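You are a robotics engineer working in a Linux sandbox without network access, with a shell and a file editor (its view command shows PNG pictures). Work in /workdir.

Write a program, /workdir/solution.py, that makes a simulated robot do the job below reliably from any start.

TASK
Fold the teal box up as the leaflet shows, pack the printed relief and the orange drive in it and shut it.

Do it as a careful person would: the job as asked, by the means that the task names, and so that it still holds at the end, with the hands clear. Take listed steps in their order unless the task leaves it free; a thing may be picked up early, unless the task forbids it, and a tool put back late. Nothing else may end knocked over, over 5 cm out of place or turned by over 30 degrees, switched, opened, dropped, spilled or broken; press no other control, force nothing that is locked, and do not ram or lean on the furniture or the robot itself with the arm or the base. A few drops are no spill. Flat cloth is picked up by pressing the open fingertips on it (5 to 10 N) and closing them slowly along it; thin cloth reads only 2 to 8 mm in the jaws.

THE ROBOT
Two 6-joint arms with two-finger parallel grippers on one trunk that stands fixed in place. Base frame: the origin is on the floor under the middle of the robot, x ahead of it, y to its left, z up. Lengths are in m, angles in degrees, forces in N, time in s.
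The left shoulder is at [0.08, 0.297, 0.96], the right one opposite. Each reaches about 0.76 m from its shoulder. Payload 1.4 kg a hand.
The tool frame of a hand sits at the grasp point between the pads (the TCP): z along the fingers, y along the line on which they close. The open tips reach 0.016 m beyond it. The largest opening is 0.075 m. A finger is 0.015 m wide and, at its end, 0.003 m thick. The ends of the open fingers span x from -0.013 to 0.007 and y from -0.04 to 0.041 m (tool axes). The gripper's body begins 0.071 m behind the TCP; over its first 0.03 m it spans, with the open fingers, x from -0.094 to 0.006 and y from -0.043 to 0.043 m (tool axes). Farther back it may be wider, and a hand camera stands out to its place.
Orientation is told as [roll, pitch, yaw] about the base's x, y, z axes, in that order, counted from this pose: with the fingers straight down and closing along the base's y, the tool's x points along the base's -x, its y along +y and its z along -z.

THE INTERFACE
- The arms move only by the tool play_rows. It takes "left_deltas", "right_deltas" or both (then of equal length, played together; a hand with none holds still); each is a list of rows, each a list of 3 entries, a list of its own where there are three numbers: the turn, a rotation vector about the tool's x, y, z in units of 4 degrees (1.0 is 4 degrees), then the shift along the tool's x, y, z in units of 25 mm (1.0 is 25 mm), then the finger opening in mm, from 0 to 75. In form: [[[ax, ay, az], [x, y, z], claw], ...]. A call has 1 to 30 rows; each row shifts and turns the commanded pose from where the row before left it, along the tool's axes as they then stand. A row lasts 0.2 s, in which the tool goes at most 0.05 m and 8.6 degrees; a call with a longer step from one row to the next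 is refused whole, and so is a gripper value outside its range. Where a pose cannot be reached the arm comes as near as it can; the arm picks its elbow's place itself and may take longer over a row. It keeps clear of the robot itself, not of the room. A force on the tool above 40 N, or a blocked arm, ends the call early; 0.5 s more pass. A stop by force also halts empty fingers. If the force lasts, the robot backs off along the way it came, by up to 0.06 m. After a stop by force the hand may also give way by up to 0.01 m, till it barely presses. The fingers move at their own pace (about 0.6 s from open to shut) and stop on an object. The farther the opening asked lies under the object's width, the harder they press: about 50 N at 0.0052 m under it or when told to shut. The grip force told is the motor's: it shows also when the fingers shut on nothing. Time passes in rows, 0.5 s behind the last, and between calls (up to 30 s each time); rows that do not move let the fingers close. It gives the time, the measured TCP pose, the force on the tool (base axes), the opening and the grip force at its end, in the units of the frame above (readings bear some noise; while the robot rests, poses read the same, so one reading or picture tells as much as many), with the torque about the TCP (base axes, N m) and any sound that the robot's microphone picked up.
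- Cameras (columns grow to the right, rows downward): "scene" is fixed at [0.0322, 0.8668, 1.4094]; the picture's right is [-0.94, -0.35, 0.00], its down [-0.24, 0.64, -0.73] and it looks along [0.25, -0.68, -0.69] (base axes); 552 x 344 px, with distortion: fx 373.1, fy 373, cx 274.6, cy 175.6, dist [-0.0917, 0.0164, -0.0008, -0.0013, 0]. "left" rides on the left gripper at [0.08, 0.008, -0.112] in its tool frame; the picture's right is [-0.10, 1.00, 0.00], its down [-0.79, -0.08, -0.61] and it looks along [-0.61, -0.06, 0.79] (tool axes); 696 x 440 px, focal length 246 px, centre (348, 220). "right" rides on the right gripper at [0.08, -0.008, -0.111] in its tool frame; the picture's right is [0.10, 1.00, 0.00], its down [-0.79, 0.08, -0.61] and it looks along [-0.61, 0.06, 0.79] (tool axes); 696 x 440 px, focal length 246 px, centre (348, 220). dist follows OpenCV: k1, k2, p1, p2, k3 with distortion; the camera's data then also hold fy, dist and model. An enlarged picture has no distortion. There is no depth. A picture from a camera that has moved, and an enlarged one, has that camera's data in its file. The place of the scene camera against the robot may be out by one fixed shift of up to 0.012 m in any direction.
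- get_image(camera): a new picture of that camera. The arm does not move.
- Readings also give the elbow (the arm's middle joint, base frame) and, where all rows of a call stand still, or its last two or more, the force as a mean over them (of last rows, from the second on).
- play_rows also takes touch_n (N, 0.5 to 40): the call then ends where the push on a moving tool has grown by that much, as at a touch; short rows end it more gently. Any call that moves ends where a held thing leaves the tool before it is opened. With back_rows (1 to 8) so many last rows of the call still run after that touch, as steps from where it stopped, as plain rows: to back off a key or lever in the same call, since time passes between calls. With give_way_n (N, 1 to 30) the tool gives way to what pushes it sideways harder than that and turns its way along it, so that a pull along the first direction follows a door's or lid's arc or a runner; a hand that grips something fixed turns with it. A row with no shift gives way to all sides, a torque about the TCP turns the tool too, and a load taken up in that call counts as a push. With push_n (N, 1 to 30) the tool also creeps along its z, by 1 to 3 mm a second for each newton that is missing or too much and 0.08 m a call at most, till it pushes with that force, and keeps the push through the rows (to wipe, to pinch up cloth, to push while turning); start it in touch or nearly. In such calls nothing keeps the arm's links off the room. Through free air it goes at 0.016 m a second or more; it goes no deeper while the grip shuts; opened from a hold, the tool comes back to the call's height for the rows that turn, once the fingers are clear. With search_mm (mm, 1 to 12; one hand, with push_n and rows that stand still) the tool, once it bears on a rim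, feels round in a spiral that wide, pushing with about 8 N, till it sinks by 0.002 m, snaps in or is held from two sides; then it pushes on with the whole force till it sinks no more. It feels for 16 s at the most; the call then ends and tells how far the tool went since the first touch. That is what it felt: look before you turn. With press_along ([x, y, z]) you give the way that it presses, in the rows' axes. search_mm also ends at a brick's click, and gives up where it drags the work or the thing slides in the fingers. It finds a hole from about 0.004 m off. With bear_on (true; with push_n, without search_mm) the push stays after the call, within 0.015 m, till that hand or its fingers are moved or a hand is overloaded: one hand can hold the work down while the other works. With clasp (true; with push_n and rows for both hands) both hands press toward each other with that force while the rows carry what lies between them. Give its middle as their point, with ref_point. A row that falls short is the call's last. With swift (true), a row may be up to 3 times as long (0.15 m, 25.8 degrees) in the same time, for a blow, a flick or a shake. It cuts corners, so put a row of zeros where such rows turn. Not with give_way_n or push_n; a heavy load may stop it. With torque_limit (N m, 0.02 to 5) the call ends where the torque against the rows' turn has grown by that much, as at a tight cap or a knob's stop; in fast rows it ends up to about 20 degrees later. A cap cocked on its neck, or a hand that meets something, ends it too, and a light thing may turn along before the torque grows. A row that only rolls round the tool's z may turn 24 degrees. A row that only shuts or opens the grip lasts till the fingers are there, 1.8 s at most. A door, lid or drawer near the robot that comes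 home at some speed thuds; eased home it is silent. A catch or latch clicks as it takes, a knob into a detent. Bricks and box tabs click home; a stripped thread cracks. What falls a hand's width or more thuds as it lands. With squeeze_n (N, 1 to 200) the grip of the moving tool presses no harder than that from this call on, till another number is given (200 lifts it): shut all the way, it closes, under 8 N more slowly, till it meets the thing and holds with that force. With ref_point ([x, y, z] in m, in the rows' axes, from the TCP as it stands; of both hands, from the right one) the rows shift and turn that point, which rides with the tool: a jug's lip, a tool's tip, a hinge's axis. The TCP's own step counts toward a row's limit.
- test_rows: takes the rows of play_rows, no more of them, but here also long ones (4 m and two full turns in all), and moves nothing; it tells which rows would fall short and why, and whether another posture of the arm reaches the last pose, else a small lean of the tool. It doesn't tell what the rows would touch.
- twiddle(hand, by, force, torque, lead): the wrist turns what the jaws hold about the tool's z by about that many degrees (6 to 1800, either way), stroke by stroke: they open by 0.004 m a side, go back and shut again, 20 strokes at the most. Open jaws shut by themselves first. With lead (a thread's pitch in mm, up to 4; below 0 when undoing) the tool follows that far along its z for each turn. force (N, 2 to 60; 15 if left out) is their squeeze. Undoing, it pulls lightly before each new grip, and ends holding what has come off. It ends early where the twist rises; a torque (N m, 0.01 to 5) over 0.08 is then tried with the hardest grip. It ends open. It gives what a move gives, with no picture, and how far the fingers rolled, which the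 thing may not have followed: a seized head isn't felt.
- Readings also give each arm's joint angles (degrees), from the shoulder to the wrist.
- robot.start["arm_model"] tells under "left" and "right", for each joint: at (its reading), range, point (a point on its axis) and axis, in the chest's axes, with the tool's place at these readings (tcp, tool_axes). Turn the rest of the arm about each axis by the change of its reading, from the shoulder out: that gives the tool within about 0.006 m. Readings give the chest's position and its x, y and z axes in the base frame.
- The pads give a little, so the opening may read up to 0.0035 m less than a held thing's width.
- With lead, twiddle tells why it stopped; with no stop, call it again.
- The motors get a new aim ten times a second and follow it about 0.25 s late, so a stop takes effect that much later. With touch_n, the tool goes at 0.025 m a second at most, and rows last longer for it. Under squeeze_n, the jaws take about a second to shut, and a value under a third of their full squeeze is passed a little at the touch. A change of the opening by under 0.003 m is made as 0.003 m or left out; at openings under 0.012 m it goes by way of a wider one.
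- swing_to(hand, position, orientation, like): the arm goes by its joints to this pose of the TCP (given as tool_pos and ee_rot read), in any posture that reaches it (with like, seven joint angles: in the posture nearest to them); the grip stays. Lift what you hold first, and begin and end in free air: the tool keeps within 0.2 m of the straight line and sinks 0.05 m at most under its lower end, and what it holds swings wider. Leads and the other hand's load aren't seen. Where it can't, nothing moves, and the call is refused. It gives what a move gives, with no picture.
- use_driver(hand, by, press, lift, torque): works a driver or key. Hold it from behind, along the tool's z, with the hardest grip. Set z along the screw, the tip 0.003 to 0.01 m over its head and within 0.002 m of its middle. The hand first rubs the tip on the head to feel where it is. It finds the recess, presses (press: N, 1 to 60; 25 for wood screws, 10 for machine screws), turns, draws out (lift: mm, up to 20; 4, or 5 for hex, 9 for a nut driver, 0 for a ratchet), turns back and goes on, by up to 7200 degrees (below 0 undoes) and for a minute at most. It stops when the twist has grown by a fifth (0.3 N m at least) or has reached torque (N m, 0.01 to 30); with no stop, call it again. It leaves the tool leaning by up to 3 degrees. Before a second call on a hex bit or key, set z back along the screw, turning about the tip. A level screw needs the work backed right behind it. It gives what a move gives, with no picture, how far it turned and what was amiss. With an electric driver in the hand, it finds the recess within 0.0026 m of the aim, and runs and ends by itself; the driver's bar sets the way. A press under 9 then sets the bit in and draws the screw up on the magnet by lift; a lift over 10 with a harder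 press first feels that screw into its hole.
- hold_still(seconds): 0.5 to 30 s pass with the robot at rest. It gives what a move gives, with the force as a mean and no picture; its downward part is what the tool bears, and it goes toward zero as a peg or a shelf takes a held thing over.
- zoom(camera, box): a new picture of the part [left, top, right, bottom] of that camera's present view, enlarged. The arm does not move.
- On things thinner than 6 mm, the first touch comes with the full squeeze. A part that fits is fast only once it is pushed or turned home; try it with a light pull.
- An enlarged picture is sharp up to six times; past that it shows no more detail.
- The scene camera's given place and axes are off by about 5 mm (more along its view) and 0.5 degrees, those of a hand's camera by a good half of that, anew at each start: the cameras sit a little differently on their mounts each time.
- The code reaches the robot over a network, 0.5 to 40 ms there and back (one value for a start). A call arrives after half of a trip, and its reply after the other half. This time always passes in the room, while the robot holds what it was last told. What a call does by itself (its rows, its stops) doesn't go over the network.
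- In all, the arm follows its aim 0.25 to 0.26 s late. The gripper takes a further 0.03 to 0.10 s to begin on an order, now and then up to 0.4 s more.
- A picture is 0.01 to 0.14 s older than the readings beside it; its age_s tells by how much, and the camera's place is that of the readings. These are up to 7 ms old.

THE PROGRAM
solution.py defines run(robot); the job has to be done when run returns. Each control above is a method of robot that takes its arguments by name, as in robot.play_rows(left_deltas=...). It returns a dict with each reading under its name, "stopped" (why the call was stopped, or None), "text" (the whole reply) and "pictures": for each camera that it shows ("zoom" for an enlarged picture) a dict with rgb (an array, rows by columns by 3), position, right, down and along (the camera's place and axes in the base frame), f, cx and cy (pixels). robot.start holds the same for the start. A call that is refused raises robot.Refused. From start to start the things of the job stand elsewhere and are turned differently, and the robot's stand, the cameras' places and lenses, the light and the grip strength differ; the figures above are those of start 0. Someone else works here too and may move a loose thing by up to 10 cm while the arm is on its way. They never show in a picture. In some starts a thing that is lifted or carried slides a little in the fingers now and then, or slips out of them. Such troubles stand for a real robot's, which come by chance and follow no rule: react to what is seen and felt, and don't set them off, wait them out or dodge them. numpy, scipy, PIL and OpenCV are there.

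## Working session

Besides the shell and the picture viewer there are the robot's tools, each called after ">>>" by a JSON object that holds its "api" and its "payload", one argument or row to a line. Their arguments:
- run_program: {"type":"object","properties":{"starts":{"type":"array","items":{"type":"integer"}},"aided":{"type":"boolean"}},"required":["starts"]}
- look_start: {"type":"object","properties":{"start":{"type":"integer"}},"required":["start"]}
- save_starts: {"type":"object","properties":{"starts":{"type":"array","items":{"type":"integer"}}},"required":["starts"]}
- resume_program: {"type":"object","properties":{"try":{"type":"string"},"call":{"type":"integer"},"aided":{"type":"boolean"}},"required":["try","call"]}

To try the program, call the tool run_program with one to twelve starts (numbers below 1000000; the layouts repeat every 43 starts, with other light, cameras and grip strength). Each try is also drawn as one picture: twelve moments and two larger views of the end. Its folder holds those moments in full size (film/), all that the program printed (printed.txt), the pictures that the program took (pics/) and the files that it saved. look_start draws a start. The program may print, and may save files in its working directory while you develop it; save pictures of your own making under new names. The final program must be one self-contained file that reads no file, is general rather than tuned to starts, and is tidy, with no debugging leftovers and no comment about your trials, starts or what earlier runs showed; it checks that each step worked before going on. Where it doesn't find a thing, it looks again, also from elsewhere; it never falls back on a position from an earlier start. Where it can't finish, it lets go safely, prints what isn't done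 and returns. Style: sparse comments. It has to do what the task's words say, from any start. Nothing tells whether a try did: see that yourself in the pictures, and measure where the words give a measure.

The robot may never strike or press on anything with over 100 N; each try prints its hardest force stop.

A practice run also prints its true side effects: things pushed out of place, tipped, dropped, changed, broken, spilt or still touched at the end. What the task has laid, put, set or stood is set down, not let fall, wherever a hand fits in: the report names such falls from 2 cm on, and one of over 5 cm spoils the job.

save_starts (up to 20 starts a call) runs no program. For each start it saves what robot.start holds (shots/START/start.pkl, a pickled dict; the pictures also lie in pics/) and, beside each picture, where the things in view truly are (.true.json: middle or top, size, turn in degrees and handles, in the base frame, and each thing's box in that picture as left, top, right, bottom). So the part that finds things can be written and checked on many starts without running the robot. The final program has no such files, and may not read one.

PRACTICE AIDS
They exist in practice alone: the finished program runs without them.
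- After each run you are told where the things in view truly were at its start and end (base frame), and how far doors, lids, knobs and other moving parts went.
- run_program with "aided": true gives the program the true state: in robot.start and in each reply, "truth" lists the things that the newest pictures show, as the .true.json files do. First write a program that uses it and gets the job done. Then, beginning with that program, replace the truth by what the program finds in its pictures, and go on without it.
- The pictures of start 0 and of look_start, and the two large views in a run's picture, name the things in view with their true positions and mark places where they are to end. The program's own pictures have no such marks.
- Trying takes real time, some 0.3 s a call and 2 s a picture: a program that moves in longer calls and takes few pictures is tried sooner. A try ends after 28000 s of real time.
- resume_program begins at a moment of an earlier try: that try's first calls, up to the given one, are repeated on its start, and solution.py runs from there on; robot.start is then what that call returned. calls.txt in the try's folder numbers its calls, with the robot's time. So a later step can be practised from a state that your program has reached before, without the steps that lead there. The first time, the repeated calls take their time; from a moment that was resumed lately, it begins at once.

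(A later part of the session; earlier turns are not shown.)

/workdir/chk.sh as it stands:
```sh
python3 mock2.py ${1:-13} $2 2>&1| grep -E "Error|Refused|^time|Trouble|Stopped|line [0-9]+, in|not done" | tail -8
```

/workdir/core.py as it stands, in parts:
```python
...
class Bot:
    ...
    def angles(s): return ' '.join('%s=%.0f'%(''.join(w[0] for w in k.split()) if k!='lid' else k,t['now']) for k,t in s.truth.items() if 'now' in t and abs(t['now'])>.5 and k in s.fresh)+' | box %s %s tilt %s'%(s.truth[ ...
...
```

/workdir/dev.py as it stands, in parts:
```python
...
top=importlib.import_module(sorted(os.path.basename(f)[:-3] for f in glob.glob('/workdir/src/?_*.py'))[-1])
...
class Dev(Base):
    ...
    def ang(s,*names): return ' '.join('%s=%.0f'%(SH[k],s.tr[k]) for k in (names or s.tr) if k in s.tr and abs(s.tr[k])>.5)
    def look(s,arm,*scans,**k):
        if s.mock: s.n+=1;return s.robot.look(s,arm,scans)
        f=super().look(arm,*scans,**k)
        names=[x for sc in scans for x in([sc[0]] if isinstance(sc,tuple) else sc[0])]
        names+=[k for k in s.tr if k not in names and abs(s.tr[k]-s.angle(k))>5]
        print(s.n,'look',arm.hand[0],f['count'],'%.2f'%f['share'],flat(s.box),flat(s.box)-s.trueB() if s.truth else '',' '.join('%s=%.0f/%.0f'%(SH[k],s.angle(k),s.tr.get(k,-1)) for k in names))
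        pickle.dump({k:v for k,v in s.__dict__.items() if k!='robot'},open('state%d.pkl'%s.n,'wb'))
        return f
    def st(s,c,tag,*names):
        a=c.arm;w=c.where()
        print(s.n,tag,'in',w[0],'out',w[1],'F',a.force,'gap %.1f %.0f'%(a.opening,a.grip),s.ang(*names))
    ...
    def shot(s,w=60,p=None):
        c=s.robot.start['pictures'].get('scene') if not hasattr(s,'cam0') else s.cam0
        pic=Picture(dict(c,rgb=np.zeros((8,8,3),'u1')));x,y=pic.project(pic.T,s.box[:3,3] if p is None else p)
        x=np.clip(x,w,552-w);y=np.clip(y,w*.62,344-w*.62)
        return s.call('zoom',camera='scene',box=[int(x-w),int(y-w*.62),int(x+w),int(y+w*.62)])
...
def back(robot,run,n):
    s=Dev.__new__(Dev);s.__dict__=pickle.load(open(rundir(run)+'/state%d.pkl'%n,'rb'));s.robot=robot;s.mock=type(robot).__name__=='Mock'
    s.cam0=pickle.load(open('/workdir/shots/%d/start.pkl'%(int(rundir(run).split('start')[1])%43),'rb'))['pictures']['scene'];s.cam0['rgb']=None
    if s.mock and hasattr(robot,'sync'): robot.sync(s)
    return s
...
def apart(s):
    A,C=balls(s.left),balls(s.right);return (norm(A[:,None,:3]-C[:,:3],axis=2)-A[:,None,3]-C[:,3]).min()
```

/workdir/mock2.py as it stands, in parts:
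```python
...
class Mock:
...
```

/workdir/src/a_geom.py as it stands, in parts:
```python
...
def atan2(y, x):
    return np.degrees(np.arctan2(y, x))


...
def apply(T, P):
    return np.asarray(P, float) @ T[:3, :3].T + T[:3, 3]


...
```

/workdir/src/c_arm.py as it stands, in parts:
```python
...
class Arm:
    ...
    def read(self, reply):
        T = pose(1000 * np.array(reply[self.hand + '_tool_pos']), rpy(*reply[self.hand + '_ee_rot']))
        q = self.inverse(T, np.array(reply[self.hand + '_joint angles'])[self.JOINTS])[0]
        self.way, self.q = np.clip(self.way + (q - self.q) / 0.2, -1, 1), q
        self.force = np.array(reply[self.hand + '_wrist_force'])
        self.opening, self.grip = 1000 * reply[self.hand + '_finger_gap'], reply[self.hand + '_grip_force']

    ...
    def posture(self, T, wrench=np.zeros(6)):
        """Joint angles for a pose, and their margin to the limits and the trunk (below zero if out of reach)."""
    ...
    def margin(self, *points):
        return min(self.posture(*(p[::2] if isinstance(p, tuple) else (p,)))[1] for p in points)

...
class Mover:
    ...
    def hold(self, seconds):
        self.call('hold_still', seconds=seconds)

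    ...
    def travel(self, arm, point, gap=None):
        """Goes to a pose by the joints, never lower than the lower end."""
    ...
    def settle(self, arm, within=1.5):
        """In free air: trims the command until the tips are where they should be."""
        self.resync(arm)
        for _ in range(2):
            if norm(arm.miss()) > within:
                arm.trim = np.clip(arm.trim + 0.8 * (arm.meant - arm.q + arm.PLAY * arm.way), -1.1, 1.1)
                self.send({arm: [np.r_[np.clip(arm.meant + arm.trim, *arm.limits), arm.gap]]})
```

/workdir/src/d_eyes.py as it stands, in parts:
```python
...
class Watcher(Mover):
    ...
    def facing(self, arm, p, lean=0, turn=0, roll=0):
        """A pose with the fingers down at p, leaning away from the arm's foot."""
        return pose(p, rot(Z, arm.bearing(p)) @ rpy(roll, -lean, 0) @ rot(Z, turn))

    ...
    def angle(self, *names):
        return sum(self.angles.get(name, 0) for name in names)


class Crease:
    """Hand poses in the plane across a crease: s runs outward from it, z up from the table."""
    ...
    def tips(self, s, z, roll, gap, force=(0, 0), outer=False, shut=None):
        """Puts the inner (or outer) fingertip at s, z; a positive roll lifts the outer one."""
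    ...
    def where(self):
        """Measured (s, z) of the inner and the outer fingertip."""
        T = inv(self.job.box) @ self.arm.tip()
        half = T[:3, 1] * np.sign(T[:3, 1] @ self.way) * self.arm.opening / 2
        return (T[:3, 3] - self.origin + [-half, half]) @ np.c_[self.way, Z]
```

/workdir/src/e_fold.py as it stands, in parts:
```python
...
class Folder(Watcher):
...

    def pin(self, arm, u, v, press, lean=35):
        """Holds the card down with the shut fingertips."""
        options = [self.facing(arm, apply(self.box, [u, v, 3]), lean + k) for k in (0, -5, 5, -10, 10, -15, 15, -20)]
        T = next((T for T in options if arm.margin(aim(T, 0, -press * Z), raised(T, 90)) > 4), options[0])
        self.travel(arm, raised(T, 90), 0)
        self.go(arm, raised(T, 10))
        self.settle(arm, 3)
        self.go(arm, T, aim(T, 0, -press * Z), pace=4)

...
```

```bash
cd /workdir && cat > solution.py <<'E'
import sys; sys.path.insert(0,'/workdir')
from dev import *
F3=('front','top','inner');F5=F3+('front ear-','front ear+','side-','side+')
def grid(f,t,i): return [dict(front=a,top=g,inner=h) for a in f for g in t for h in i]
d=ray
def chain(al,g1,g2,r,off=0): return [0,1.5]+42.9*d(al)+6.8*d(al+g1)+r*d(al+g1+g2)+off*d(al+g1+g2-90)
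def poke(b,c,L=90,top=30,S=7,roll=-12,g=25):
    a=c.arm;z=2.5*sin(-roll);Q=lambda s,z,F=(0,0):c.tips(s,z,roll,g,F,outer=True)
    b.go(a,Q(L+9,9));b.settle(a)
    b.go(a,Q(L+7,z),Q(L+6,z,(-1,-4)),Q(L,z,(-4,-4)),Q(L,z,(-S-3,-4)),Q(L,z,(-S-3,-4)),pace=3);b.st(c,'edge',*F3)
    b.go(a,*[Q((L-t/10)*cos(t),z+L*sin(t),(-S*cos(t)-2*sin(t),2*cos(t)-S*sin(t))) for t in (2,5,10,15,20,25,top)],pace=9);b.st(c,'arc',*F3)
    if c.where()[1][0]>85 or b.tr.get('front',30)<10: b.go(a,Q(70,70),Q(L+20,70));return
    b.go(a,Q(55,46,(-4,1)),Q(30,42,(-3,1)),pace=8);b.st(c,'in',*F3)
    b.go(a,Q(-3,40,(-3,0)),pace=8);b.st(c,'in',*F5)
    b.hold(4)
    b.go(a,Q(40,45),c.tips(70,50,-20,40,outer=True),c.tips(100,75,-30,40,outer=True),c.tips(110,100,-30,40,outer=True))
def crease(b,c):
    a=c.arm;al,g1,g2=[b.angle(k) for k in F3];psi=al+g1+g2
    def G(al,psi,gap,shut=None,r=19,F=(0,0)):
        return c.tips(*chain(al,g1,psi-al-g1,r,-gap/2),psi-90,gap,F,shut=shut)
    c.lean=0;b.go(a,G(al,psi,30,r=62));c.lean=25;b.go(a,G(al,psi,30,r=58));b.settle(a);b.go(a,G(al,psi,30),pace=12);b.settle(a)
    b.go(a,*[G(al,psi,3,0)]*6,squeeze_n=40);b.st(c,'grip',*F3)
    for part in ((.1,.2,.3),(.4,.5,.6),(.7,.8,.9,1)):
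        b.go(a,*[G(al+(12-al)*t**.7,psi+(120-psi)*t,3,0,F=4*d(psi+(120-psi)*t-90)*(1-t/2)) for t in part]);b.st(c,'bend',*F3)
    b.shot();b.hold(4)
    b.go(a,*[G(x,115,3,0) for x in (20,30,40,50)]);b.st(c,'back',*F5)
    b.go(a,*[G(50,115,24)]*3,G(50,115,24,r=60));c.lean=0;b.go(a,c.tips(40,115,0,36),c.tips(75,85,-30,36))
    b.look(a,grid(range(10,70,5),(0,12,24,36),range(20,85,6)))
def over(b,c):
    a=c.arm;Q=lambda p,ph,g,F=(0,0):c.tips(*p,ph,g,F,outer=True)
    b.go(a,Q((85,35),-45,36));b.settle(a)
    b.go(a,Q((45,35),-45,36,(-2,0)),Q((25,35),-45,36,(-2,0)),pace=8);b.st(c,'up',*F5)
    b.go(a,Q((4,35),-45,36,(-3,0)),pace=8);b.st(c,'up',*F5);b.shot()
    for part in ((175,190),(205,220),(235,250),(260,270)):
        way=[]
        for psi in part:
            g1=np.interp(psi,[165,230,270],[10,35,80]);A=chain(88,g1,psi-88-g1,np.interp(psi,[165,230,270],[24,28,28]),1.5)
            T=np.array([3,np.interp(psi,[165,230,270],[35,28,18])]);v=T-A;way.append(Q(T,atan2(v[1],v[0]),norm(v),(0,-np.interp(psi,[165,200,250],[1,3,1]))))
        b.go(a,*way,pace=5,squeeze_n=25);b.st(c,psi,*F5);b.shot()
    b.go(a,*[c.tips(2,18,0,9.8,outer=True,shut=5)]*4);b.st(c,'clamp',*F5)
    b.go(a,*[c.tips(2,18,0,9.8,(0,-20),outer=True,shut=5)]*2);b.st(c,'down',*F5);b.shot()
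    b.go(a,Q((2,18),0,9.8),*[Q((12,18),0,30)]*3,Q((12,80),0,30),Q((60,100),-20,30));print(b.ang())
def run(robot):
    b=back(robot,58,193);L,R=b.arms
    c=Crease(b,R,[0,-86.6],[0,-1],-1)
    b.travel(R,c.tips(110,70,-12,25,outer=True));b.pin(L,0,72,16,38);b.look(R)
    for _ in range(3):
        poke(b,c);b.look(R,grid(range(0,70,3),(0,7,14,21),(0,)))
        if b.angle('front')>30 or b.mock: break
    else: return
    if b.mock: b.angles.update(front=50,top=10)
    crease(b,c)
    if b.angle('inner')>30: over(b,c)
E
sh chk.sh 13
```

```text
time 49 pics 3 cpu 0 {'crease apart': (-2, 212, 'r', 372, 16, 769), 'crease miss': (-2, 216, 'r', 373, 49, 834)}
```

```bash
cd /workdir && cat > t6.py <<'E'
from mock2 import *
m=Mock(13);b=back(m,58,193);L,R=b.arms
c=Crease(b,R,[0,-86.6],[0,-1],-1)
for lean in (18,25,35):
  c.lean=lean
  T=c.tips(40,28,30,3)[0];R.goal=T;R.meant=R.posture(T)[0];R.gap=3
  for u in (-40,0,20):
    o=[]
    for ln in (30,38,45,52):
      for turn in (0,):
        P=b.facing(L,apply(b.box,[u,72,3]),ln,turn);L.goal=P;L.meant,mg=L.posture(P);L.gap=0
        cam=(inv(b.box)@P@[80,0,-128,1])[:3]
        o.append((ln,int(apart(b)),int(L.margin(aim(P,0,-16*Z))),np.int32(cam).tolist()))
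    print(lean,int(R.margin(T)),u,o)
E
python3 t6.py
```

```text
18 6 -40 [(30, 11, 22, [-169, 104, 73]), (38, 28, -7, [-177, 106, 54]), (45, 40, -33, [-182, 107, 36]), (52, 54, -56, [-185, 108, 18])]
18 6 0 [(30, -5, 31, [-130, 100, 73]), (38, 9, 23, [-138, 102, 54]), (45, 18, 4, [-143, 103, 36]), (52, 28, -19, [-146, 104, 18])]
18 6 20 [(30, -7, 36, [-110, 99, 73]), (38, 1, 28, [-118, 100, 54]), (45, 13, 21, [-123, 102, 36]), (52, 20, 0, [-126, 102, 18])]
25 17 -40 [(30, 0, 22, [-169, 104, 73]), (38, 16, -7, [-177, 106, 54]), (45, 26, -33, [-182, 107, 36]), (52, 38, -56, [-185, 108, 18])]
25 17 0 [(30, -7, 31, [-130, 100, 73]), (38, 0, 23, [-138, 102, 54]), (45, 12, 4, [-143, 103, 36]), (52, 19, -19, [-146, 104, 18])]
25 17 20 [(30, -3, 36, [-110, 99, 73]), (38, -2, 28, [-118, 100, 54]), (45, 4, 21, [-123, 102, 36]), (52, 16, 0, [-126, 102, 18])]
35 30 -40 [(30, -3, 22, [-169, 104, 73]), (38, 6, -7, [-177, 106, 54]), (45, 13, -33, [-182, 107, 36]), (52, 21, -56, [-185, 108, 18])]
35 30 0 [(30, 3, 31, [-130, 100, 73]), (38, 1, 23, [-138, 102, 54]), (45, 5, 4, [-143, 103, 36]), (52, 15, -19, [-146, 104, 18])]
35 30 20 [(30, 11, 36, [-110, 99, 73]), (38, 5, 28, [-118, 100, 54]), (45, 4, 21, [-123, 102, 36]), (52, 9, 0, [-126, 102, 18])]
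```

```bash
cd /workdir && cat > t6.py <<'E'
from mock2 import *
m=Mock(13);b=back(m,58,193);L,R=b.arms
c=Crease(b,R,[0,-86.6],[0,-1],-1)
for lean in (25,):
  c.lean=lean
  T=c.tips(40,28,30,3)[0];R.goal=T;R.meant=R.posture(T)[0];R.gap=3
  for roll in (0,-15,-25,-35,-45):
    o=[]
    for ln in (10,20,30,38):
        P=b.facing(L,apply(b.box,[0,72,3]),ln,0,roll);L.goal=P;L.meant,mg=L.posture(P);L.gap=0
        cam=(inv(b.box)@P@[80,0,-128,1])[:3]
        o.append((ln,int(apart(b)),int(L.margin(aim(P,0,-16*Z))),np.int32(cam).tolist()))
    print(lean,int(R.margin(T)),roll,o)
E
python3 t6.py
```

```text
25 17 0 [(10, -1, 56, [-98, 93, 115]), (20, -5, 43, [-116, 97, 95]), (30, -7, 31, [-130, 100, 73]), (38, 0, 23, [-138, 102, 54])]
25 17 -15 [(10, 42, 58, [-90, 126, 110]), (20, 36, 45, [-107, 129, 91]), (30, 28, 34, [-120, 132, 70]), (38, 27, 26, [-128, 134, 51])]
25 17 -25 [(10, 56, 61, [-84, 146, 103]), (20, 51, 49, [-100, 149, 84]), (30, 44, 38, [-112, 152, 63]), (38, 43, 30, [-119, 153, 45])]
25 17 -35 [(10, 72, 60, [-78, 164, 92]), (20, 68, 55, [-92, 167, 74]), (30, 61, 45, [-102, 169, 53]), (38, 60, 38, [-108, 171, 36])]
25 17 -45 [(10, 90, 54, [-72, 180, 78]), (20, 86, 52, [-84, 183, 60]), (30, 79, 49, [-92, 185, 41]), (38, 77, 46, [-96, 186, 25])]
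```

```bash
cd /workdir && python3 - <<'E'
s=open('src/e_fold.py').read()
s=s.replace("def pin(self, arm, u, v, press, lean=35):","def pin(self, arm, u, v, press, lean=35, roll=0):").replace("apply(self.box, [u, v, 3]), lean + k) for k in (0, -5","apply(self.box, [u, v, 3]), lean + k, 0, -roll * arm.side) for k in (0, -5")
open('src/e_fold.py','w').write(s)
E
sed -i 's/b.pin(L,0,72,16,38)/b.pin(L,0,72,16,18,24)/' solution.py; sh chk.sh 13
```

```text
time 50 pics 3 cpu 0 {'crease miss': (-2, 216, 'r', 373, 49, 834)}
```

>>> {"api": "resume_program", "payload": {
  "try": "runs/058_start13",
  "call": 193,
  "aided": true
}}

```text
start 13: the program crashed; ended at 404 s after 35 calls; force stops 0; side effects: scan box is still touched; scan box inner is still touched; picture: runs/059_start13/film.png
truly, at the start (base frame, m): teal box middle [0.419, 0.055, 0.741], turned -10.0 degrees; printed relief middle [0.403, -0.168, 0.752], turned 171.0 degrees; teal box inside top [0.419, 0.056, 0.743], turned -10.0 degrees; orange drive middle [0.538, -0.239, 0.749], turned 114.0 degrees; teal box left side middle [0.317, 0.073, 0.741], turned to 0.0 degrees (shut 90.0, open 0.0); teal box left back ear middle [0.337, 0.179, 0.741], turned to 0.0 degrees (shut 90.0, open 0.0); teal box left front ear middle [0.298, -0.035, 0.741], turned to -0.0 degrees (shut 90.0, open 0.0); teal box back wall middle [0.438, 0.161, 0.741], turned to -0.0 degrees (shut 90.0, open 0.0); teal box front wall middle [0.399, -0.052, 0.741], turned to -0.0 degrees (shut 90.0, open 0.0); teal box wall top middle [0.395, -0.076, 0.741], turned to 0.0 degrees (shut 90.0, open 0.0); teal box inner wall middle [0.39, -0.1, 0.741], turned to 0.0 degrees (shut 90.0, open 0.0); teal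 box right side middle [0.52, 0.036, 0.741], turned to 0.0 degrees (shut 90.0, open 0.0); teal box left lid wing middle [0.365, 0.282, 0.741], turned to 0.0 degrees (shut 90.0, open 0.0); teal box right back ear middle [0.539, 0.142, 0.741], turned to 0.0 degrees (shut 90.0, open 0.0); teal box lid middle [0.457, 0.262, 0.741], turned to 0.0 degrees (shut 90.0, open 0.0); teal box right front ear middle [0.5, -0.072, 0.741], turned to -0.0 degrees (shut 90.0, open 0.0)
truly, at the end (base frame, m): teal box middle [0.385, 0.142, 0.741], turned -2.0 degrees; printed relief middle [0.403, -0.168, 0.752], turned 171.0 degrees; teal box inside top [0.385, 0.144, 0.743], turned -2.0 degrees; orange drive middle [0.538, -0.239, 0.749], turned 114.0 degrees; teal box inner wall middle [0.38, 0.028, 0.787], turned to 5.6 degrees (shut 90.0, open 0.0); teal box back wall middle [0.39, 0.25, 0.742], turned to 0.4 degrees (shut 90.0, open 0.0); teal box wall top middle [0.38, 0.018, 0.764], turned to 81.9 degrees (shut 90.0, open 0.0); teal box left back ear middle [0.325, 0.232, 0.768], turned to 80.6 degrees (shut 90.0, open 0.0); teal box front wall middle [0.381, 0.036, 0.751], turned to 26.6 degrees (shut 90.0, open 0.0); teal box right back ear middle [0.45, 0.227, 0.766], turned to 78.2 degrees (shut 90.0, open 0.0); teal box left front ear middle [0.32, 0.056, 0.769], turned to 77.7 degrees (shut 90.0, open 0.0); teal box right front ear middle [0.44, 0.048, 0.767], turned to 72.5 degrees (shut 90.0, open 0.0); teal box left side middle [0.298, 0.146, 0.762], turned to 74.8 degrees (shut 90.0, open 0.0); teal box right side middle [0.47, 0.138, 0.763], turned to 81.1 degrees (shut 90.0, open 0.0); teal box lid middle [0.394, 0.353, 0.742], turned to -0.3 degrees (shut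 90.0, open 0.0); teal box left lid wing middle [0.301, 0.36, 0.742], turned to 0.1 degrees (shut 90.0, open 0.0)
truly, parts that move: teal box left side turns from 90 (shut) to 0 (open) degrees: 0 at the start, 0 to 134 on the way, 74.8 at the end; teal box left back ear turns from 90 (shut) to 0 (open) degrees: 0 at the start, -0.3 to 144.3 on the way, 80.6 at the end; teal box left front ear turns from 90 (shut) to 0 (open) degrees: -0 at the start, -0.2 to 139.5 on the way, 77.7 at the end; teal box back wall turns from 90 (shut) to 0 (open) degrees: -0 at the start, -0.3 to 0.5 on the way, 0.4 at the end; teal box front wall turns from 90 (shut) to 0 (open) degrees: -0 at the start, -0.1 to 37.7 on the way, 26.6 at the end; teal box wall top turns from 90 (shut) to 0 (open) degrees: 0 at the start, -0.1 to 100.9 on the way, 81.9 at the end; teal box inner wall turns from 90 (shut) to 0 (open) degrees: 0 at the start, -2.8 to 12.5 on the way, 5.6 at the end; teal box right side turns from 90 (shut) to 0 (open) degrees: 0 at the start, 0 to 137.7 on the way, 81.1 at the end
200 look r 220 0.78 [380.  139.9  -3. ] [-5.  -1.1  0. ] 
202 edge in [62.7  5.2] out [87.7 -0.4] F [-0.6 -8.8  1.1] gap 25.6 4 
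203 arc in [48.5 50.5] out [73.4 45. ] F [-1.1 -6.6  0.6] gap 25.5 3 fro=18 top=14 inn=12
204 in in [-12.1  58.2] out [12.1 51.6] F [-0.4 -0.8 -0.5] gap 25.1 0 fro=6 top=18 inn=-2
205 in in [-49.  55.] out [-24.9  47.9] F [-0.9 -1.   0.2] gap 25.1 0 fro=6 top=18 inn=-2 fe-=78 fe+=72 s-=75 s+=81
208 look r 290 0.84 [380.3 139.3  -2.9] [-4.7 -2.7  0.1] fro=4/6 top=20/18 inn=0/-1
211 edge in [60.4  4. ] out [85.4 -1.7] F [-0.9 -8.9  2.8] gap 25.6 5 top=11 inn=-2
212 arc in [27.7 56.6] out [52.  49.4] F [ 0.5 -2.4 -1.6] gap 25.3 1 fro=22 top=40 inn=8
213 in in [ 4.8 58.7] out [29.4 53. ] F [-0.8 -4.1  2.4] gap 25.3 2 fro=25 top=68 inn=11
214 in in [-23.2  52.5] out [ 1.5 47.3] F [-0.9 -5.3  2.8] gap 25.3 2 fro=37 top=101 inn=9 fe-=91 fe+=83 s-=75 s+=81
217 look r 216 0.66 [380.3 138.3  -2.8] [-4.7 -3.7 -0.8] fro=32/18 top=15/57 inn=1/1
222 grip in [60.9 35.9] out [62.5 34.5] F [-0.3 -5.2  1. ] gap 2.1 35 fro=7 top=47 inn=-3
223 bend in [53.7 40.9] out [55.7 40.2] F [0.3 1.1 0.2] gap 2.1 34 fro=7 top=60 inn=3
224 bend in [41.8 44.1] out [43.9 44.1] F [-0.9  0.5  1.4] gap 2.1 35 fro=7 top=76 inn=6
225 bend in [24.3 40.7] out [26.1 41.6] F [-1.1  0.6  2.5] gap 2.1 35 fro=6 top=99 inn=10
228 back in [20.2 55.4] out [21.9 56.2] F [-1.  -0.9 -0.3] gap 1.9 34 fro=27 top=82 inn=6 fe-=78 fe+=72 s-=75 s+=81
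Traceback (most recent call last):
  File "solution.py", line 52, in run
    crease(b,c)
    ~~~~~~^^^^^
  File "solution.py", line 27, in crease
    b.go(a,*[G(50,115,24)]*3,G(50,115,24,r=60));c.lean=0;b.go(a,c.tips(40,115,0,36),c.tips(75,85,-30,36))
    ~~~~^^^^^^^^^^^^^^^^^^^^^^^^^^^^^^^^^^^^^^^
  File "/workdir/src/c_arm.py", line 195, in go
    plan.append(arm.command(mix(T0, T, t), gap0 + t * (gap - gap0), wrench0 + t * (wrench - wrench0)))
                ~~~~~~~~~~~^^^^^^^^^^^^^^^^^^^^^^^^^^^^^^^^^^^^^^^^^^^^^^^^^^^^^^^^^^^^^^^^^^^^^^^^^^
  File "/workdir/src/c_arm.py", line 127, in command
    raise Stopped('the %s hand cannot reach there' % self.hand)
c_arm.Stopped: the right hand cannot reach there
```

```bash
cd /workdir
cat > solution.py <<'E'
import sys; sys.path.insert(0,'/workdir')
from dev import *
F3=('front','top','inner');F5=F3+('front ear-','front ear+','side-','side+')
def grid(f,t,i): return [dict(front=a,top=g,inner=h) for a in f for g in t for h in i]
d=ray
def chain(al,g1,g2,r,off=0): return [0,1.5]+42.9*d(al)+6.8*d(al+g1)+r*d(al+g1+g2)+off*d(al+g1+g2-90)
def rise(b,c):
    a=c.arm;al=b.angle('front');I=lambda p,F=(0,0):c.tips(*p,-45,0,F)
    b.go(a,I((85,40)),I((66,5)));b.settle(a)
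    b.go(a,*[I([0,1.5]+34*d(t)+4*d(t-90),4*d(t+90)) for t in np.linspace(max(al,12),88,9)],pace=7);b.st(c,'rise',*F5);b.hold(4)
    b.go(a,I((25,25)),I((55,25)),I((75,50)),c.tips(75,85,-45,36));b.look(a,grid(range(20,70,4),range(30,80,6),(0,)))
def over(b,c):
    a=c.arm;Q=lambda p,ph,g,F=(0,0):c.tips(*p,ph,g,F,outer=True)
    b.go(a,Q((80,32),-50,42));b.settle(a)
    b.go(a,Q((50,32),-50,42,(-1,0)),Q((28,32),-50,42,(-2,0)),pace=8);b.st(c,'up',*F5)
    b.go(a,Q((10,32),-50,42,(-3,-1)),pace=8);b.st(c,'up',*F5);b.shot()
    for part in ((165,175),(185,195),(205,220),(235,250),(260,270)):
        way=[]
        for psi in part:
            k=lambda *v:np.interp(psi,[155,195,230,270],v)
            al,g1=k(78,84,87,89),k(72,85,85,85);A=chain(al,g1,psi-al-g1,k(24,26,28,28),1.5)
            T=[0,1.5]+k(31,30,26,17)*d(al)+1.5*d(al-90);v=T-A;way.append(Q(T,atan2(v[1],v[0]),norm(v),(-3,-k(1,5,4,0))))
        b.go(a,*way,pace=5,squeeze_n=25);b.st(c,psi,*F5);b.shot()
    b.go(a,*[c.tips(2,18,0,9.8,(-2,0),outer=True,shut=5)]*4);b.st(c,'clamp',*F5)
    b.go(a,*[c.tips(2,18,0,9.8,(-2,-20),outer=True,shut=5)]*2);b.st(c,'down',*F5);b.shot()
    b.go(a,Q((2,18),0,9.8),*[Q((12,18),0,30)]*3,Q((12,80),0,30),Q((60,100),-20,30));print(b.ang())
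def run(robot):
    b=back(robot,59,217);L,R=b.arms
    c=Crease(b,R,[0,-86.6],[0,-1],-1)
    b.look(R,grid(range(0,50,4),range(0,80,6),(0,)))
    rise(b,c)
    over(b,c)
E
sh chk.sh 13
```

```text
  File "/workdir/mock2.py", line 52, in <module>
  File "solution.py", line 32, in run
  File "solution.py", line 23, in over
  File "/workdir/src/c_arm.py", line 195, in go
  File "/workdir/mock2.py", line 41, in command
  File "/workdir/src/c_arm.py", line 127, in command
    raise Stopped('the %s hand cannot reach there' % self.hand)
c_arm.Stopped: the right hand cannot reach there
```

>>> {"api": "resume_program", "payload": {
  "try": "runs/059_start13",
  "call": 217,
  "aided": true
}}

```text
start 13: the program crashed; ended at 407 s after 20 calls; force stops 0; side effects: scan box is still touched; scan box inner is still touched; picture: runs/060_start13/film.png
truly, at the start (base frame, m): teal box middle [0.419, 0.055, 0.741], turned -10.0 degrees; printed relief middle [0.403, -0.168, 0.752], turned 171.0 degrees; teal box inside top [0.419, 0.056, 0.743], turned -10.0 degrees; orange drive middle [0.538, -0.239, 0.749], turned 114.0 degrees; teal box left side middle [0.317, 0.073, 0.741], turned to 0.0 degrees (shut 90.0, open 0.0); teal box left back ear middle [0.337, 0.179, 0.741], turned to 0.0 degrees (shut 90.0, open 0.0); teal box left front ear middle [0.298, -0.035, 0.741], turned to -0.0 degrees (shut 90.0, open 0.0); teal box back wall middle [0.438, 0.161, 0.741], turned to -0.0 degrees (shut 90.0, open 0.0); teal box front wall middle [0.399, -0.052, 0.741], turned to -0.0 degrees (shut 90.0, open 0.0); teal box wall top middle [0.395, -0.076, 0.741], turned to 0.0 degrees (shut 90.0, open 0.0); teal box inner wall middle [0.39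, -0.1, 0.741], turned to 0.0 degrees (shut 90.0, open 0.0); teal box right side middle [0.52, 0.036, 0.741], turned to 0.0 degrees (shut 90.0, open 0.0); teal box left lid wing middle [0.365, 0.282, 0.741], turned to 0.0 degrees (shut 90.0, open 0.0); teal box right back ear middle [0.539, 0.142, 0.741], turned to 0.0 degrees (shut 90.0, open 0.0); teal box lid middle [0.457, 0.262, 0.741], turned to 0.0 degrees (shut 90.0, open 0.0); teal box right front ear middle [0.5, -0.072, 0.741], turned to -0.0 degrees (shut 90.0, open 0.0)
truly, at the end (base frame, m): teal box middle [0.385, 0.142, 0.741], turned -2.0 degrees; printed relief middle [0.403, -0.168, 0.752], turned 171.0 degrees; teal box inside top [0.385, 0.144, 0.743], turned -2.0 degrees; orange drive middle [0.538, -0.239, 0.749], turned 114.0 degrees; teal box inner wall middle [0.383, 0.085, 0.789], turned to 9.7 degrees (shut 90.0, open 0.0); teal box wall top middle [0.382, 0.061, 0.786], turned to 69.8 degrees (shut 90.0, open 0.0); teal box back wall middle [0.39, 0.25, 0.741], turned to 0.3 degrees (shut 90.0, open 0.0); teal box front wall middle [0.381, 0.057, 0.763], turned to 92.4 degrees (shut 90.0, open 0.0); teal box left back ear middle [0.329, 0.232, 0.765], turned to 80.6 degrees (shut 90.0, open 0.0); teal box right front ear middle [0.441, 0.067, 0.766], turned to 112.9 degrees (shut 90.0, open 0.0); teal box right back ear middle [0.449, 0.228, 0.765], turned to 78.2 degrees (shut 90.0, open 0.0); teal box left front ear middle [0.323, 0.072, 0.766], turned to 113.2 degrees (shut 90.0, open 0.0); teal box right side middle [0.469, 0.139, 0.763], turned to 83.3 degrees (shut 90.0, open 0.0); teal box left side middle [0.301, 0.146, 0.763], turned to 83.2 degrees (shut 90.0, open 0.0);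 teal box lid middle [0.394, 0.353, 0.742], turned to -0.3 degrees (shut 90.0, open 0.0); teal box left lid wing middle [0.301, 0.36, 0.742], turned to 0.1 degrees (shut 90.0, open 0.0)
truly, parts that move: teal box left side turns from 90 (shut) to 0 (open) degrees: 0 at the start, 0 to 83.2 on the way, 83.2 at the end; teal box left back ear turns from 90 (shut) to 0 (open) degrees: 0 at the start, 0 to 80.7 on the way, 80.6 at the end; teal box left front ear turns from 90 (shut) to 0 (open) degrees: -0 at the start, -0 to 113.2 on the way, 113.2 at the end; teal box back wall turns from 90 (shut) to 0 (open) degrees: -0 at the start, -0 to 0.5 on the way, 0.3 at the end; teal box front wall turns from 90 (shut) to 0 (open) degrees: -0 at the start, -0.1 to 92.9 on the way, 92.4 at the end; teal box wall top turns from 90 (shut) to 0 (open) degrees: 0 at the start, 0 to 100.9 on the way, 69.8 at the end; teal box inner wall turns from 90 (shut) to 0 (open) degrees: 0 at the start, -2.4 to 12.5 on the way, 9.7 at the end; teal box right side turns from 90 (shut) to 0 (open) degrees: 0 at the start, 0 to 83.3 on the way, 83.3 at the end
218 look r 276 0.73 [380.4 138.2  -2.8] [-4.6 -3.8 -0.8] fro=21/18 top=54/57 inn=0/1
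222 rise in [-0.7 45.6] out [-0.7 45.6] F [-0.5 -2.7  1.2] gap 0.0 44 fro=79 top=63 inn=1 fe-=92 fe+=91 s-=75 s+=76
225 look r 212 0.86 [381.5 140.6  -2.8] [-3.5 -1.4 -0.8] fro=43/43 top=76/57 inn=0/1 s+=82/76
229 up in [-2.2 69.9] out [24.  37.1] F [-0.1 -1.3 -0.4] gap 42.0 0 fro=59 top=65 inn=2 fe-=79 fe+=79 s-=75 s+=75
230 up in [-19.5  73.6] out [ 6.5 40.6] F [-0.5 -4.   3.6] gap 42.0 0 fro=79 top=56 inn=1 fe-=88 fe+=88 s-=75 s+=75
232 175 in [-32.2  61.4] out [-2.2 41.7] F [-0.8 -2.8  4. ] gap 35.9 0 fro=90 top=57 inn=2 fe-=104 fe+=104 s-=77 s+=77
234 195 in [-36.4  51.5] out [-4.8 41.2] F [-1.  -5.3  5.3] gap 33.3 1 fro=93 top=66 inn=7 fe-=112 fe+=112 s-=81 s+=81
236 220 in [-37.7  48.9] out [-9.1 46.8] F [-1.3 -3.8  6.4] gap 28.7 0 fro=92 top=70 inn=10 fe-=113 fe+=113 s-=83 s+=83
Traceback (most recent call last):
  File "solution.py", line 32, in run
    over(b,c)
    ~~~~^^^^^
  File "solution.py", line 23, in over
    b.go(a,*way,pace=5,squeeze_n=25);b.st(c,psi,*F5);b.shot()
    ~~~~^^^^^^^^^^^^^^^^^^^^^^^^^^^^
  File "/workdir/src/c_arm.py", line 195, in go
    plan.append(arm.command(mix(T0, T, t), gap0 + t * (gap - gap0), wrench0 + t * (wrench - wrench0)))
                ~~~~~~~~~~~^^^^^^^^^^^^^^^^^^^^^^^^^^^^^^^^^^^^^^^^^^^^^^^^^^^^^^^^^^^^^^^^^^^^^^^^^^
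  File "/workdir/src/c_arm.py", line 127, in command
    raise Stopped('the %s hand cannot reach there' % self.hand)
c_arm.Stopped: the right hand cannot reach there
```

```bash
cd /workdir && cat > solution.py <<'E'
import sys; sys.path.insert(0,'/workdir')
from dev import *
F3=('front','top','inner');F5=F3+('front ear-','front ear+','side-','side+')
def run(robot):
    b=back(robot,60,236);L,R=b.arms;a=R
    c=Crease(b,R,[0,-86.6],[0,-1],-1);I=c.tips
    b.go(a,I(-33,45,-15,45,(0,-5)),pace=5);b.st(c,'a',*F5)
    for s,z,r,g,F in ((-32,40,-12,42,(1,-8)),(-31,35,-10,40,(2,-8)),(-29,30,-8,36,(2,-8)),(-26,26,-6,30,(2,-6)),(-21,22,-4,24,(1,-5)),(-15,19,-2,17,(0,-3)),(-9,18,0,11,(0,-2))):
        b.go(a,I(s,z,r,g,F),pace=5,squeeze_n=25);b.st(c,(s,z),*F5)
        if z in (35,26,18): b.shot()
    b.go(a,*[I(-8,18,0,9.8,shut=5)]*4);b.st(c,'clamp',*F5)
    b.go(a,*[I(-8,18,0,9.8,(0,-20),shut=5)]*2);b.st(c,'down',*F5);b.shot()
    b.go(a,I(-8,18,0,9.8),*[I(-18,18,0,30)]*3,I(-18,80,0,30),I(30,100,-20,30));print(b.ang())
E
sh chk.sh 13
```

```text
time 12 pics 0 cpu 0 {}
```

>>> {"api": "resume_program", "payload": {
  "try": "runs/060_start13",
  "call": 236,
  "aided": true
}}

```text
start 13: the program ran to its end; ended at 422 s after 15 calls; force stops 0; side effects: scan box is still touched; picture: runs/061_start13/film.png
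truly, at the start (base frame, m): teal box middle [0.419, 0.055, 0.741], turned -10.0 degrees; printed relief middle [0.403, -0.168, 0.752], turned 171.0 degrees; teal box inside top [0.419, 0.056, 0.743], turned -10.0 degrees; orange drive middle [0.538, -0.239, 0.749], turned 114.0 degrees; teal box left side middle [0.317, 0.073, 0.741], turned to 0.0 degrees (shut 90.0, open 0.0); teal box left back ear middle [0.337, 0.179, 0.741], turned to 0.0 degrees (shut 90.0, open 0.0); teal box left front ear middle [0.298, -0.035, 0.741], turned to -0.0 degrees (shut 90.0, open 0.0); teal box back wall middle [0.438, 0.161, 0.741], turned to -0.0 degrees (shut 90.0, open 0.0); teal box front wall middle [0.399, -0.052, 0.741], turned to -0.0 degrees (shut 90.0, open 0.0); teal box wall top middle [0.395, -0.076, 0.741], turned to 0.0 degrees (shut 90.0, open 0.0); teal box inner wall middle [0.39, -0.1, 0.741], turned to 0.0 degrees (shut 90.0, open 0.0); teal box right side middle [0.52, 0.036, 0.741], turned to 0.0 degrees (shut 90.0, open 0.0); teal box left lid wing middle [0.365, 0.282, 0.741], turned to 0.0 degrees (shut 90.0, open 0.0); teal box right back ear middle [0.539, 0.142, 0.741], turned to 0.0 degrees (shut 90.0, open 0.0); teal box lid middle [0.457, 0.262, 0.741], turned to 0.0 degrees (shut 90.0, open 0.0); teal box right front ear middle [0.5, -0.072, 0.741], turned to -0.0 degrees (shut 90.0, open 0.0)
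truly, at the end (base frame, m): teal box middle [0.385, 0.142, 0.741], turned -2.0 degrees; printed relief middle [0.403, -0.168, 0.752], turned 171.0 degrees; teal box inside top [0.385, 0.144, 0.743], turned -2.0 degrees; orange drive middle [0.538, -0.239, 0.749], turned 114.0 degrees; teal box back wall middle [0.39, 0.25, 0.742], turned to 0.3 degrees (shut 90.0, open 0.0); teal box left back ear middle [0.327, 0.232, 0.767], turned to 80.6 degrees (shut 90.0, open 0.0); teal box right back ear middle [0.45, 0.228, 0.766], turned to 78.1 degrees (shut 90.0, open 0.0); teal box inner wall middle [0.381, 0.047, 0.795], turned to 31.5 degrees (shut 90.0, open 0.0); teal box wall top middle [0.38, 0.03, 0.778], turned to 57.6 degrees (shut 90.0, open 0.0); teal box front wall middle [0.381, 0.042, 0.758], turned to 51.0 degrees (shut 90.0, open 0.0); teal box left side middle [0.3, 0.146, 0.763], turned to 79.9 degrees (shut 90.0, open 0.0); teal box right front ear middle [0.439, 0.052, 0.767], turned to 80.7 degrees (shut 90.0, open 0.0); teal box left front ear middle [0.322, 0.056, 0.767], turned to 79.1 degrees (shut 90.0, open 0.0); teal box right side middle [0.47, 0.138, 0.763], turned to 81.9 degrees (shut 90.0, open 0.0); teal box lid middle [0.394, 0.353, 0.742], turned to -0.3 degrees (shut 90.0, open 0.0); teal box left lid wing middle [0.301, 0.36, 0.742], turned to 0.1 degrees (shut 90.0, open 0.0)
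truly, parts that move: teal box left side turns from 90 (shut) to 0 (open) degrees: 0 at the start, 0 to 92.1 on the way, 79.9 at the end; teal box left back ear turns from 90 (shut) to 0 (open) degrees: 0 at the start, 0 to 80.6 on the way, 80.6 at the end; teal box left front ear turns from 90 (shut) to 0 (open) degrees: -0 at the start, -0 to 113.2 on the way, 79.1 at the end; teal box back wall turns from 90 (shut) to 0 (open) degrees: -0 at the start, -0 to 0.3 on the way, 0.3 at the end; teal box front wall turns from 90 (shut) to 0 (open) degrees: -0 at the start, -0 to 92.9 on the way, 51 at the end; teal box wall top turns from 90 (shut) to 0 (open) degrees: 0 at the start, 0 to 97.6 on the way, 57.6 at the end; teal box inner wall turns from 90 (shut) to 0 (open) degrees: 0 at the start, 0 to 60 on the way, 31.5 at the end; teal box right side turns from 90 (shut) to 0 (open) degrees: 0 at the start, 0 to 90.8 on the way, 81.9 at the end
237 a in [-35.9  47.9] out [ 8.1 35.7] F [2.  2.8 5.2] gap 45.6 1 fro=92 top=73 inn=8 fe-=113 fe+=113 s-=84 s+=84
238 (-32, 40) in [-29.2  38.8] out [11.7 30.4] F [1.3 0.5 4.9] gap 41.8 1 fro=83 top=95 inn=10 fe-=102 fe+=92 s-=92 s+=91
239 (-31, 35) in [-29.   38.4] out [ 9.5 31.4] F [0.2 0.6 5.8] gap 39.1 2 fro=83 top=95 inn=11 fe-=102 fe+=89 s-=92 s+=90
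241 (-29, 30) in [-29.4  37.9] out [ 6.7 32.5] F [0.7 2.2 7.3] gap 36.5 1 fro=83 top=94 inn=13 fe-=99 fe+=89 s-=92 s+=90
242 (-26, 26) in [-27.2  36.4] out [ 3.8 32.5] F [-1.4 -0.3  7.6] gap 31.2 9 fro=84 top=92 inn=19 fe-=98 fe+=89 s-=92 s+=90
244 (-21, 22) in [-25.4  35.5] out [ 3.  32.8] F [ 0.3 -1.4  6.6] gap 28.5 17 fro=84 top=88 inn=28 fe-=97 fe+=89 s-=92 s+=90
245 (-15, 19) in [-24.   35.2] out [ 2.  33.3] F [ 2.7 -0.6  7.8] gap 26.0 19 fro=84 top=84 inn=39 fe-=96 fe+=89 s-=92 s+=89
246 (-9, 18) in [-16.5  33.3] out [ 0.4 32.8] F [1.8 0.5 5.8] gap 16.9 9 fro=88 top=97 inn=40 fe-=90 fe+=90 s-=90 s+=90
248 clamp in [-12.3  32.5] out [-0.1 32.3] F [ 0.5 -0.2  3.3] gap 12.2 21 fro=88 top=98 inn=60 fe-=90 fe+=90 s-=90 s+=90
249 down in [-12.3  33.6] out [-0.3 33.2] F [ 0.7  1.2 23.2] gap 12.0 23 fro=88 top=98 inn=60 fe-=90 fe+=90 s-=90 s+=90
s-=80 be-=81 fe-=79 fro=51 top=58 inn=32 s+=82 be+=78 fe+=81
```

```bash
cd /workdir
cat > solution.py <<'E'
import sys; sys.path.insert(0,'/workdir')
from dev import *
F3=('front','top','inner');F5=F3+('front ear-','front ear+','side-','side+')
def grid(f,t,i): return [dict(front=a,top=g,inner=h) for a in f for g in t for h in i]
d=ray
def chain(al,g1,g2,r,off=0): return [0,1.5]+42.9*d(al)+6.8*d(al+g1)+r*d(al+g1+g2)+off*d(al+g1+g2-90)
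def over(b,c):
    a=c.arm;I=c.tips
    b.go(a,I(52,70,-35,52));b.settle(a)
    b.go(a,I(20,70,-35,52),I(-5,69,-35,52,(-1,0)),pace=10);b.st(c,'a',*F5)
    b.go(a,I(-22,63,-35,52,(-1,-1)),pace=6);b.st(c,'b',*F5)
    b.go(a,I(-30,50,-35,52,(0,-3)),pace=6);b.st(c,'c',*F5)
    b.go(a,I(-31,38,-35,52,(1,-7)),pace=4);b.st(c,'d',*F5);b.shot()
    b.go(a,I(-33,36,-35,42,(0,-7)),pace=4,squeeze_n=45);b.st(c,'e',*F5)
    T=np.array([2,14])
    for part in ((200,210),(220,230),(240,250),(260,270)):
        way=[]
        for psi in part:
            A=chain(88,90,psi-178,30,1.5);v=T-A
            way.append(I(*T,min(atan2(v[1],v[0]),0),norm(v),(-1.5,-np.interp(psi,[195,240],[5,2])),outer=True))
        b.go(a,*way,pace=5);b.st(c,psi,*F5)
    b.shot()
    b.go(a,*[I(2,14,0,9.8,(-1.5,-2),outer=True,shut=4)]*4);b.st(c,'clamp',*F5)
    b.go(a,*[I(2,14,0,9.8,(-1.5,-20),outer=True,shut=4)]*2);b.st(c,'down',*F5);b.shot()
    b.go(a,I(-8,14,0,9.8),*[I(-18,14,0,30)]*3,I(-18,80,0,30),I(30,100,-20,30));print(b.ang())
def run(robot):
    b=back(robot,60,225);L,R=b.arms
    c=Crease(b,R,[0,-86.6],[0,-1],-1)
    over(b,c)
E
sh chk.sh 13
```

```text
time 18 pics 0 cpu 0 {}
```

>>> {"api": "resume_program", "payload": {
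  "try": "runs/060_start13",
  "call": 225,
  "aided": true
}}

```text
start 13: the program ran to its end; ended at 415 s after 16 calls; force stops 0; side effects: scan box is still touched; picture: runs/062_start13/film.png
truly, at the start (base frame, m): teal box middle [0.419, 0.055, 0.741], turned -10.0 degrees; printed relief middle [0.403, -0.168, 0.752], turned 171.0 degrees; teal box inside top [0.419, 0.056, 0.743], turned -10.0 degrees; orange drive middle [0.538, -0.239, 0.749], turned 114.0 degrees; teal box left side middle [0.317, 0.073, 0.741], turned to 0.0 degrees (shut 90.0, open 0.0); teal box left back ear middle [0.337, 0.179, 0.741], turned to 0.0 degrees (shut 90.0, open 0.0); teal box left front ear middle [0.298, -0.035, 0.741], turned to -0.0 degrees (shut 90.0, open 0.0); teal box back wall middle [0.438, 0.161, 0.741], turned to -0.0 degrees (shut 90.0, open 0.0); teal box front wall middle [0.399, -0.052, 0.741], turned to -0.0 degrees (shut 90.0, open 0.0); teal box wall top middle [0.395, -0.076, 0.741], turned to 0.0 degrees (shut 90.0, open 0.0); teal box inner wall middle [0.39, -0.1, 0.741], turned to 0.0 degrees (shut 90.0, open 0.0); teal box right side middle [0.52, 0.036, 0.741], turned to 0.0 degrees (shut 90.0, open 0.0); teal box left lid wing middle [0.365, 0.282, 0.741], turned to 0.0 degrees (shut 90.0, open 0.0); teal box right back ear middle [0.539, 0.142, 0.741], turned to 0.0 degrees (shut 90.0, open 0.0); teal box lid middle [0.457, 0.262, 0.741], turned to 0.0 degrees (shut 90.0, open 0.0); teal box right front ear middle [0.5, -0.072, 0.741], turned to -0.0 degrees (shut 90.0, open 0.0)
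truly, at the end (base frame, m): teal box middle [0.385, 0.142, 0.741], turned -2.0 degrees; printed relief middle [0.403, -0.168, 0.752], turned 171.0 degrees; teal box inside top [0.385, 0.144, 0.743], turned -2.0 degrees; orange drive middle [0.538, -0.239, 0.749], turned 114.0 degrees; teal box back wall middle [0.39, 0.25, 0.742], turned to 0.5 degrees (shut 90.0, open 0.0); teal box left back ear middle [0.327, 0.232, 0.767], turned to 80.6 degrees (shut 90.0, open 0.0); teal box right back ear middle [0.45, 0.228, 0.766], turned to 78.1 degrees (shut 90.0, open 0.0); teal box inner wall middle [0.381, 0.046, 0.792], turned to 70.7 degrees (shut 90.0, open 0.0); teal box wall top middle [0.38, 0.028, 0.778], turned to 28.7 degrees (shut 90.0, open 0.0); teal box front wall middle [0.381, 0.042, 0.758], turned to 50.8 degrees (shut 90.0, open 0.0); teal box left side middle [0.3, 0.146, 0.763], turned to 79.9 degrees (shut 90.0, open 0.0); teal box right front ear middle [0.439, 0.052, 0.767], turned to 80.6 degrees (shut 90.0, open 0.0); teal box left front ear middle [0.322, 0.056, 0.767], turned to 79.0 degrees (shut 90.0, open 0.0); teal box right side middle [0.47, 0.138, 0.763], turned to 81.9 degrees (shut 90.0, open 0.0); teal box lid middle [0.394, 0.353, 0.742], turned to -0.6 degrees (shut 90.0, open 0.0); teal box left lid wing middle [0.301, 0.36, 0.742], turned to 0.1 degrees (shut 90.0, open 0.0)
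truly, parts that move: teal box left side turns from 90 (shut) to 0 (open) degrees: 0 at the start, 0 to 92.3 on the way, 79.9 at the end; teal box left back ear turns from 90 (shut) to 0 (open) degrees: 0 at the start, 0 to 80.6 on the way, 80.6 at the end; teal box left front ear turns from 90 (shut) to 0 (open) degrees: -0 at the start, -0 to 103.2 on the way, 79 at the end; teal box back wall turns from 90 (shut) to 0 (open) degrees: -0 at the start, -0 to 0.5 on the way, 0.5 at the end; teal box front wall turns from 90 (shut) to 0 (open) degrees: -0 at the start, -0 to 90.8 on the way, 50.8 at the end; teal box wall top turns from 90 (shut) to 0 (open) degrees: 0 at the start, -0.6 to 96 on the way, 28.7 at the end; teal box inner wall turns from 90 (shut) to 0 (open) degrees: 0 at the start, 0 to 125.6 on the way, 70.7 at the end; teal box right side turns from 90 (shut) to 0 (open) degrees: 0 at the start, 0 to 91.2 on the way, 81.9 at the end
227 a in [-5.6 69.8] out [37.1 39.9] F [-1.4 -2.2  0.3] gap 52.1 0 fro=61 top=67 inn=2 fe-=79 fe+=80 s-=75 s+=75
228 b in [-20.6  63.4] out [22.2 33.7] F [-2.9 -2.1  2.2] gap 52.1 0 fro=70 top=74 inn=3 fe-=87 fe+=87 s-=75 s+=75
229 c in [-31.5  55.7] out [11.2 25.7] F [-0.9 -0.8  4.5] gap 52.2 1 fro=76 top=78 inn=6 fe-=100 fe+=99 s-=78 s+=79
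230 d in [-31.2  42.3] out [11.6 12.2] F [ 0.5 -0.3  8.7] gap 52.4 3 fro=72 top=96 inn=11 fe-=102 fe+=96 s-=90 s+=90
232 e in [-31.3  41.5] out [ 4.7 16.3] F [-0.6 -1.7  7.4] gap 43.9 12 fro=72 top=94 inn=14 fe-=102 fe+=96 s-=90 s+=90
233 210 in [-31.2  36.8] out [ 4.4 18.4] F [ 0.4 -3.3  5.8] gap 40.1 13 fro=75 top=80 inn=35 fe-=103 fe+=97 s-=92 s+=91
234 230 in [-29.9  33.1] out [ 1.1 22.7] F [ 2.4 -1.5  6.5] gap 32.7 26 fro=83 top=28 inn=96 fe-=103 fe+=89 s-=92 s+=85
235 250 in [-29.3  31.7] out [-0.6 25.7] F [ 0.6 -1.9  3.7] gap 29.3 38 fro=88 top=2 inn=121 fe-=103 fe+=89 s-=92 s+=85
236 270 in [-29.5  30.7] out [-1.1 26.8] F [ 0.  -1.7  3.8] gap 28.7 35 fro=89 top=2 inn=122 fe-=103 fe+=90 s-=92 s+=85
238 clamp in [-29.5  30.1] out [-1.9 28.1] F [-0.7 -2.5  5.2] gap 27.6 40 fro=91 top=-1 inn=126 fe-=102 fe+=92 s-=92 s+=85
239 down in [-30.8  31.6] out [-4.  29.8] F [ 0.3 -1.6 23.2] gap 26.8 36 fro=91 top=3 inn=124 fe-=102 fe+=92 s-=92 s+=85
s-=80 be-=81 fe-=79 fro=51 top=29 inn=71 s+=82 be+=78 lid=-1 fe+=81
```

```bash
cd /workdir
python3 - <<'E'
s=open('solution.py').read()
old=s[s.index("    b.go(a,I(-31,38"):s.index("    T=np.array")]
new='''    b.go(a,I(-24,46,-40,56,(1,-4)),I(-20,41,-40,56,(2,-7)),pace=4);b.st(c,'d',*F5)
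    b.go(a,I(-30,39,-38,52,(-1,-8)),I(-38,37,-35,50,(-2,-8)),pace=4,squeeze_n=35);b.st(c,'e',*F5)
'''
s=s.replace(old,new).replace("chain(88,90,psi-178,30,1.5)","chain(89,np.interp(psi,[190,230],[70,88]),psi-89-np.interp(psi,[190,230],[70,88]),33,1.5)").replace("T=np.array([2,14])","T=np.array([2,12])").replace("I(2,14,","I(2,12,").replace(",14,0,",",12,0,")
open('solution.py','w').write(s)
E
sh chk.sh 13; tail -2 runs/062_start13/calls.txt
```

```text
time 19 pics 0 cpu 0 {}
240 412.0 s zoom
241 415.3 s play_rows
```

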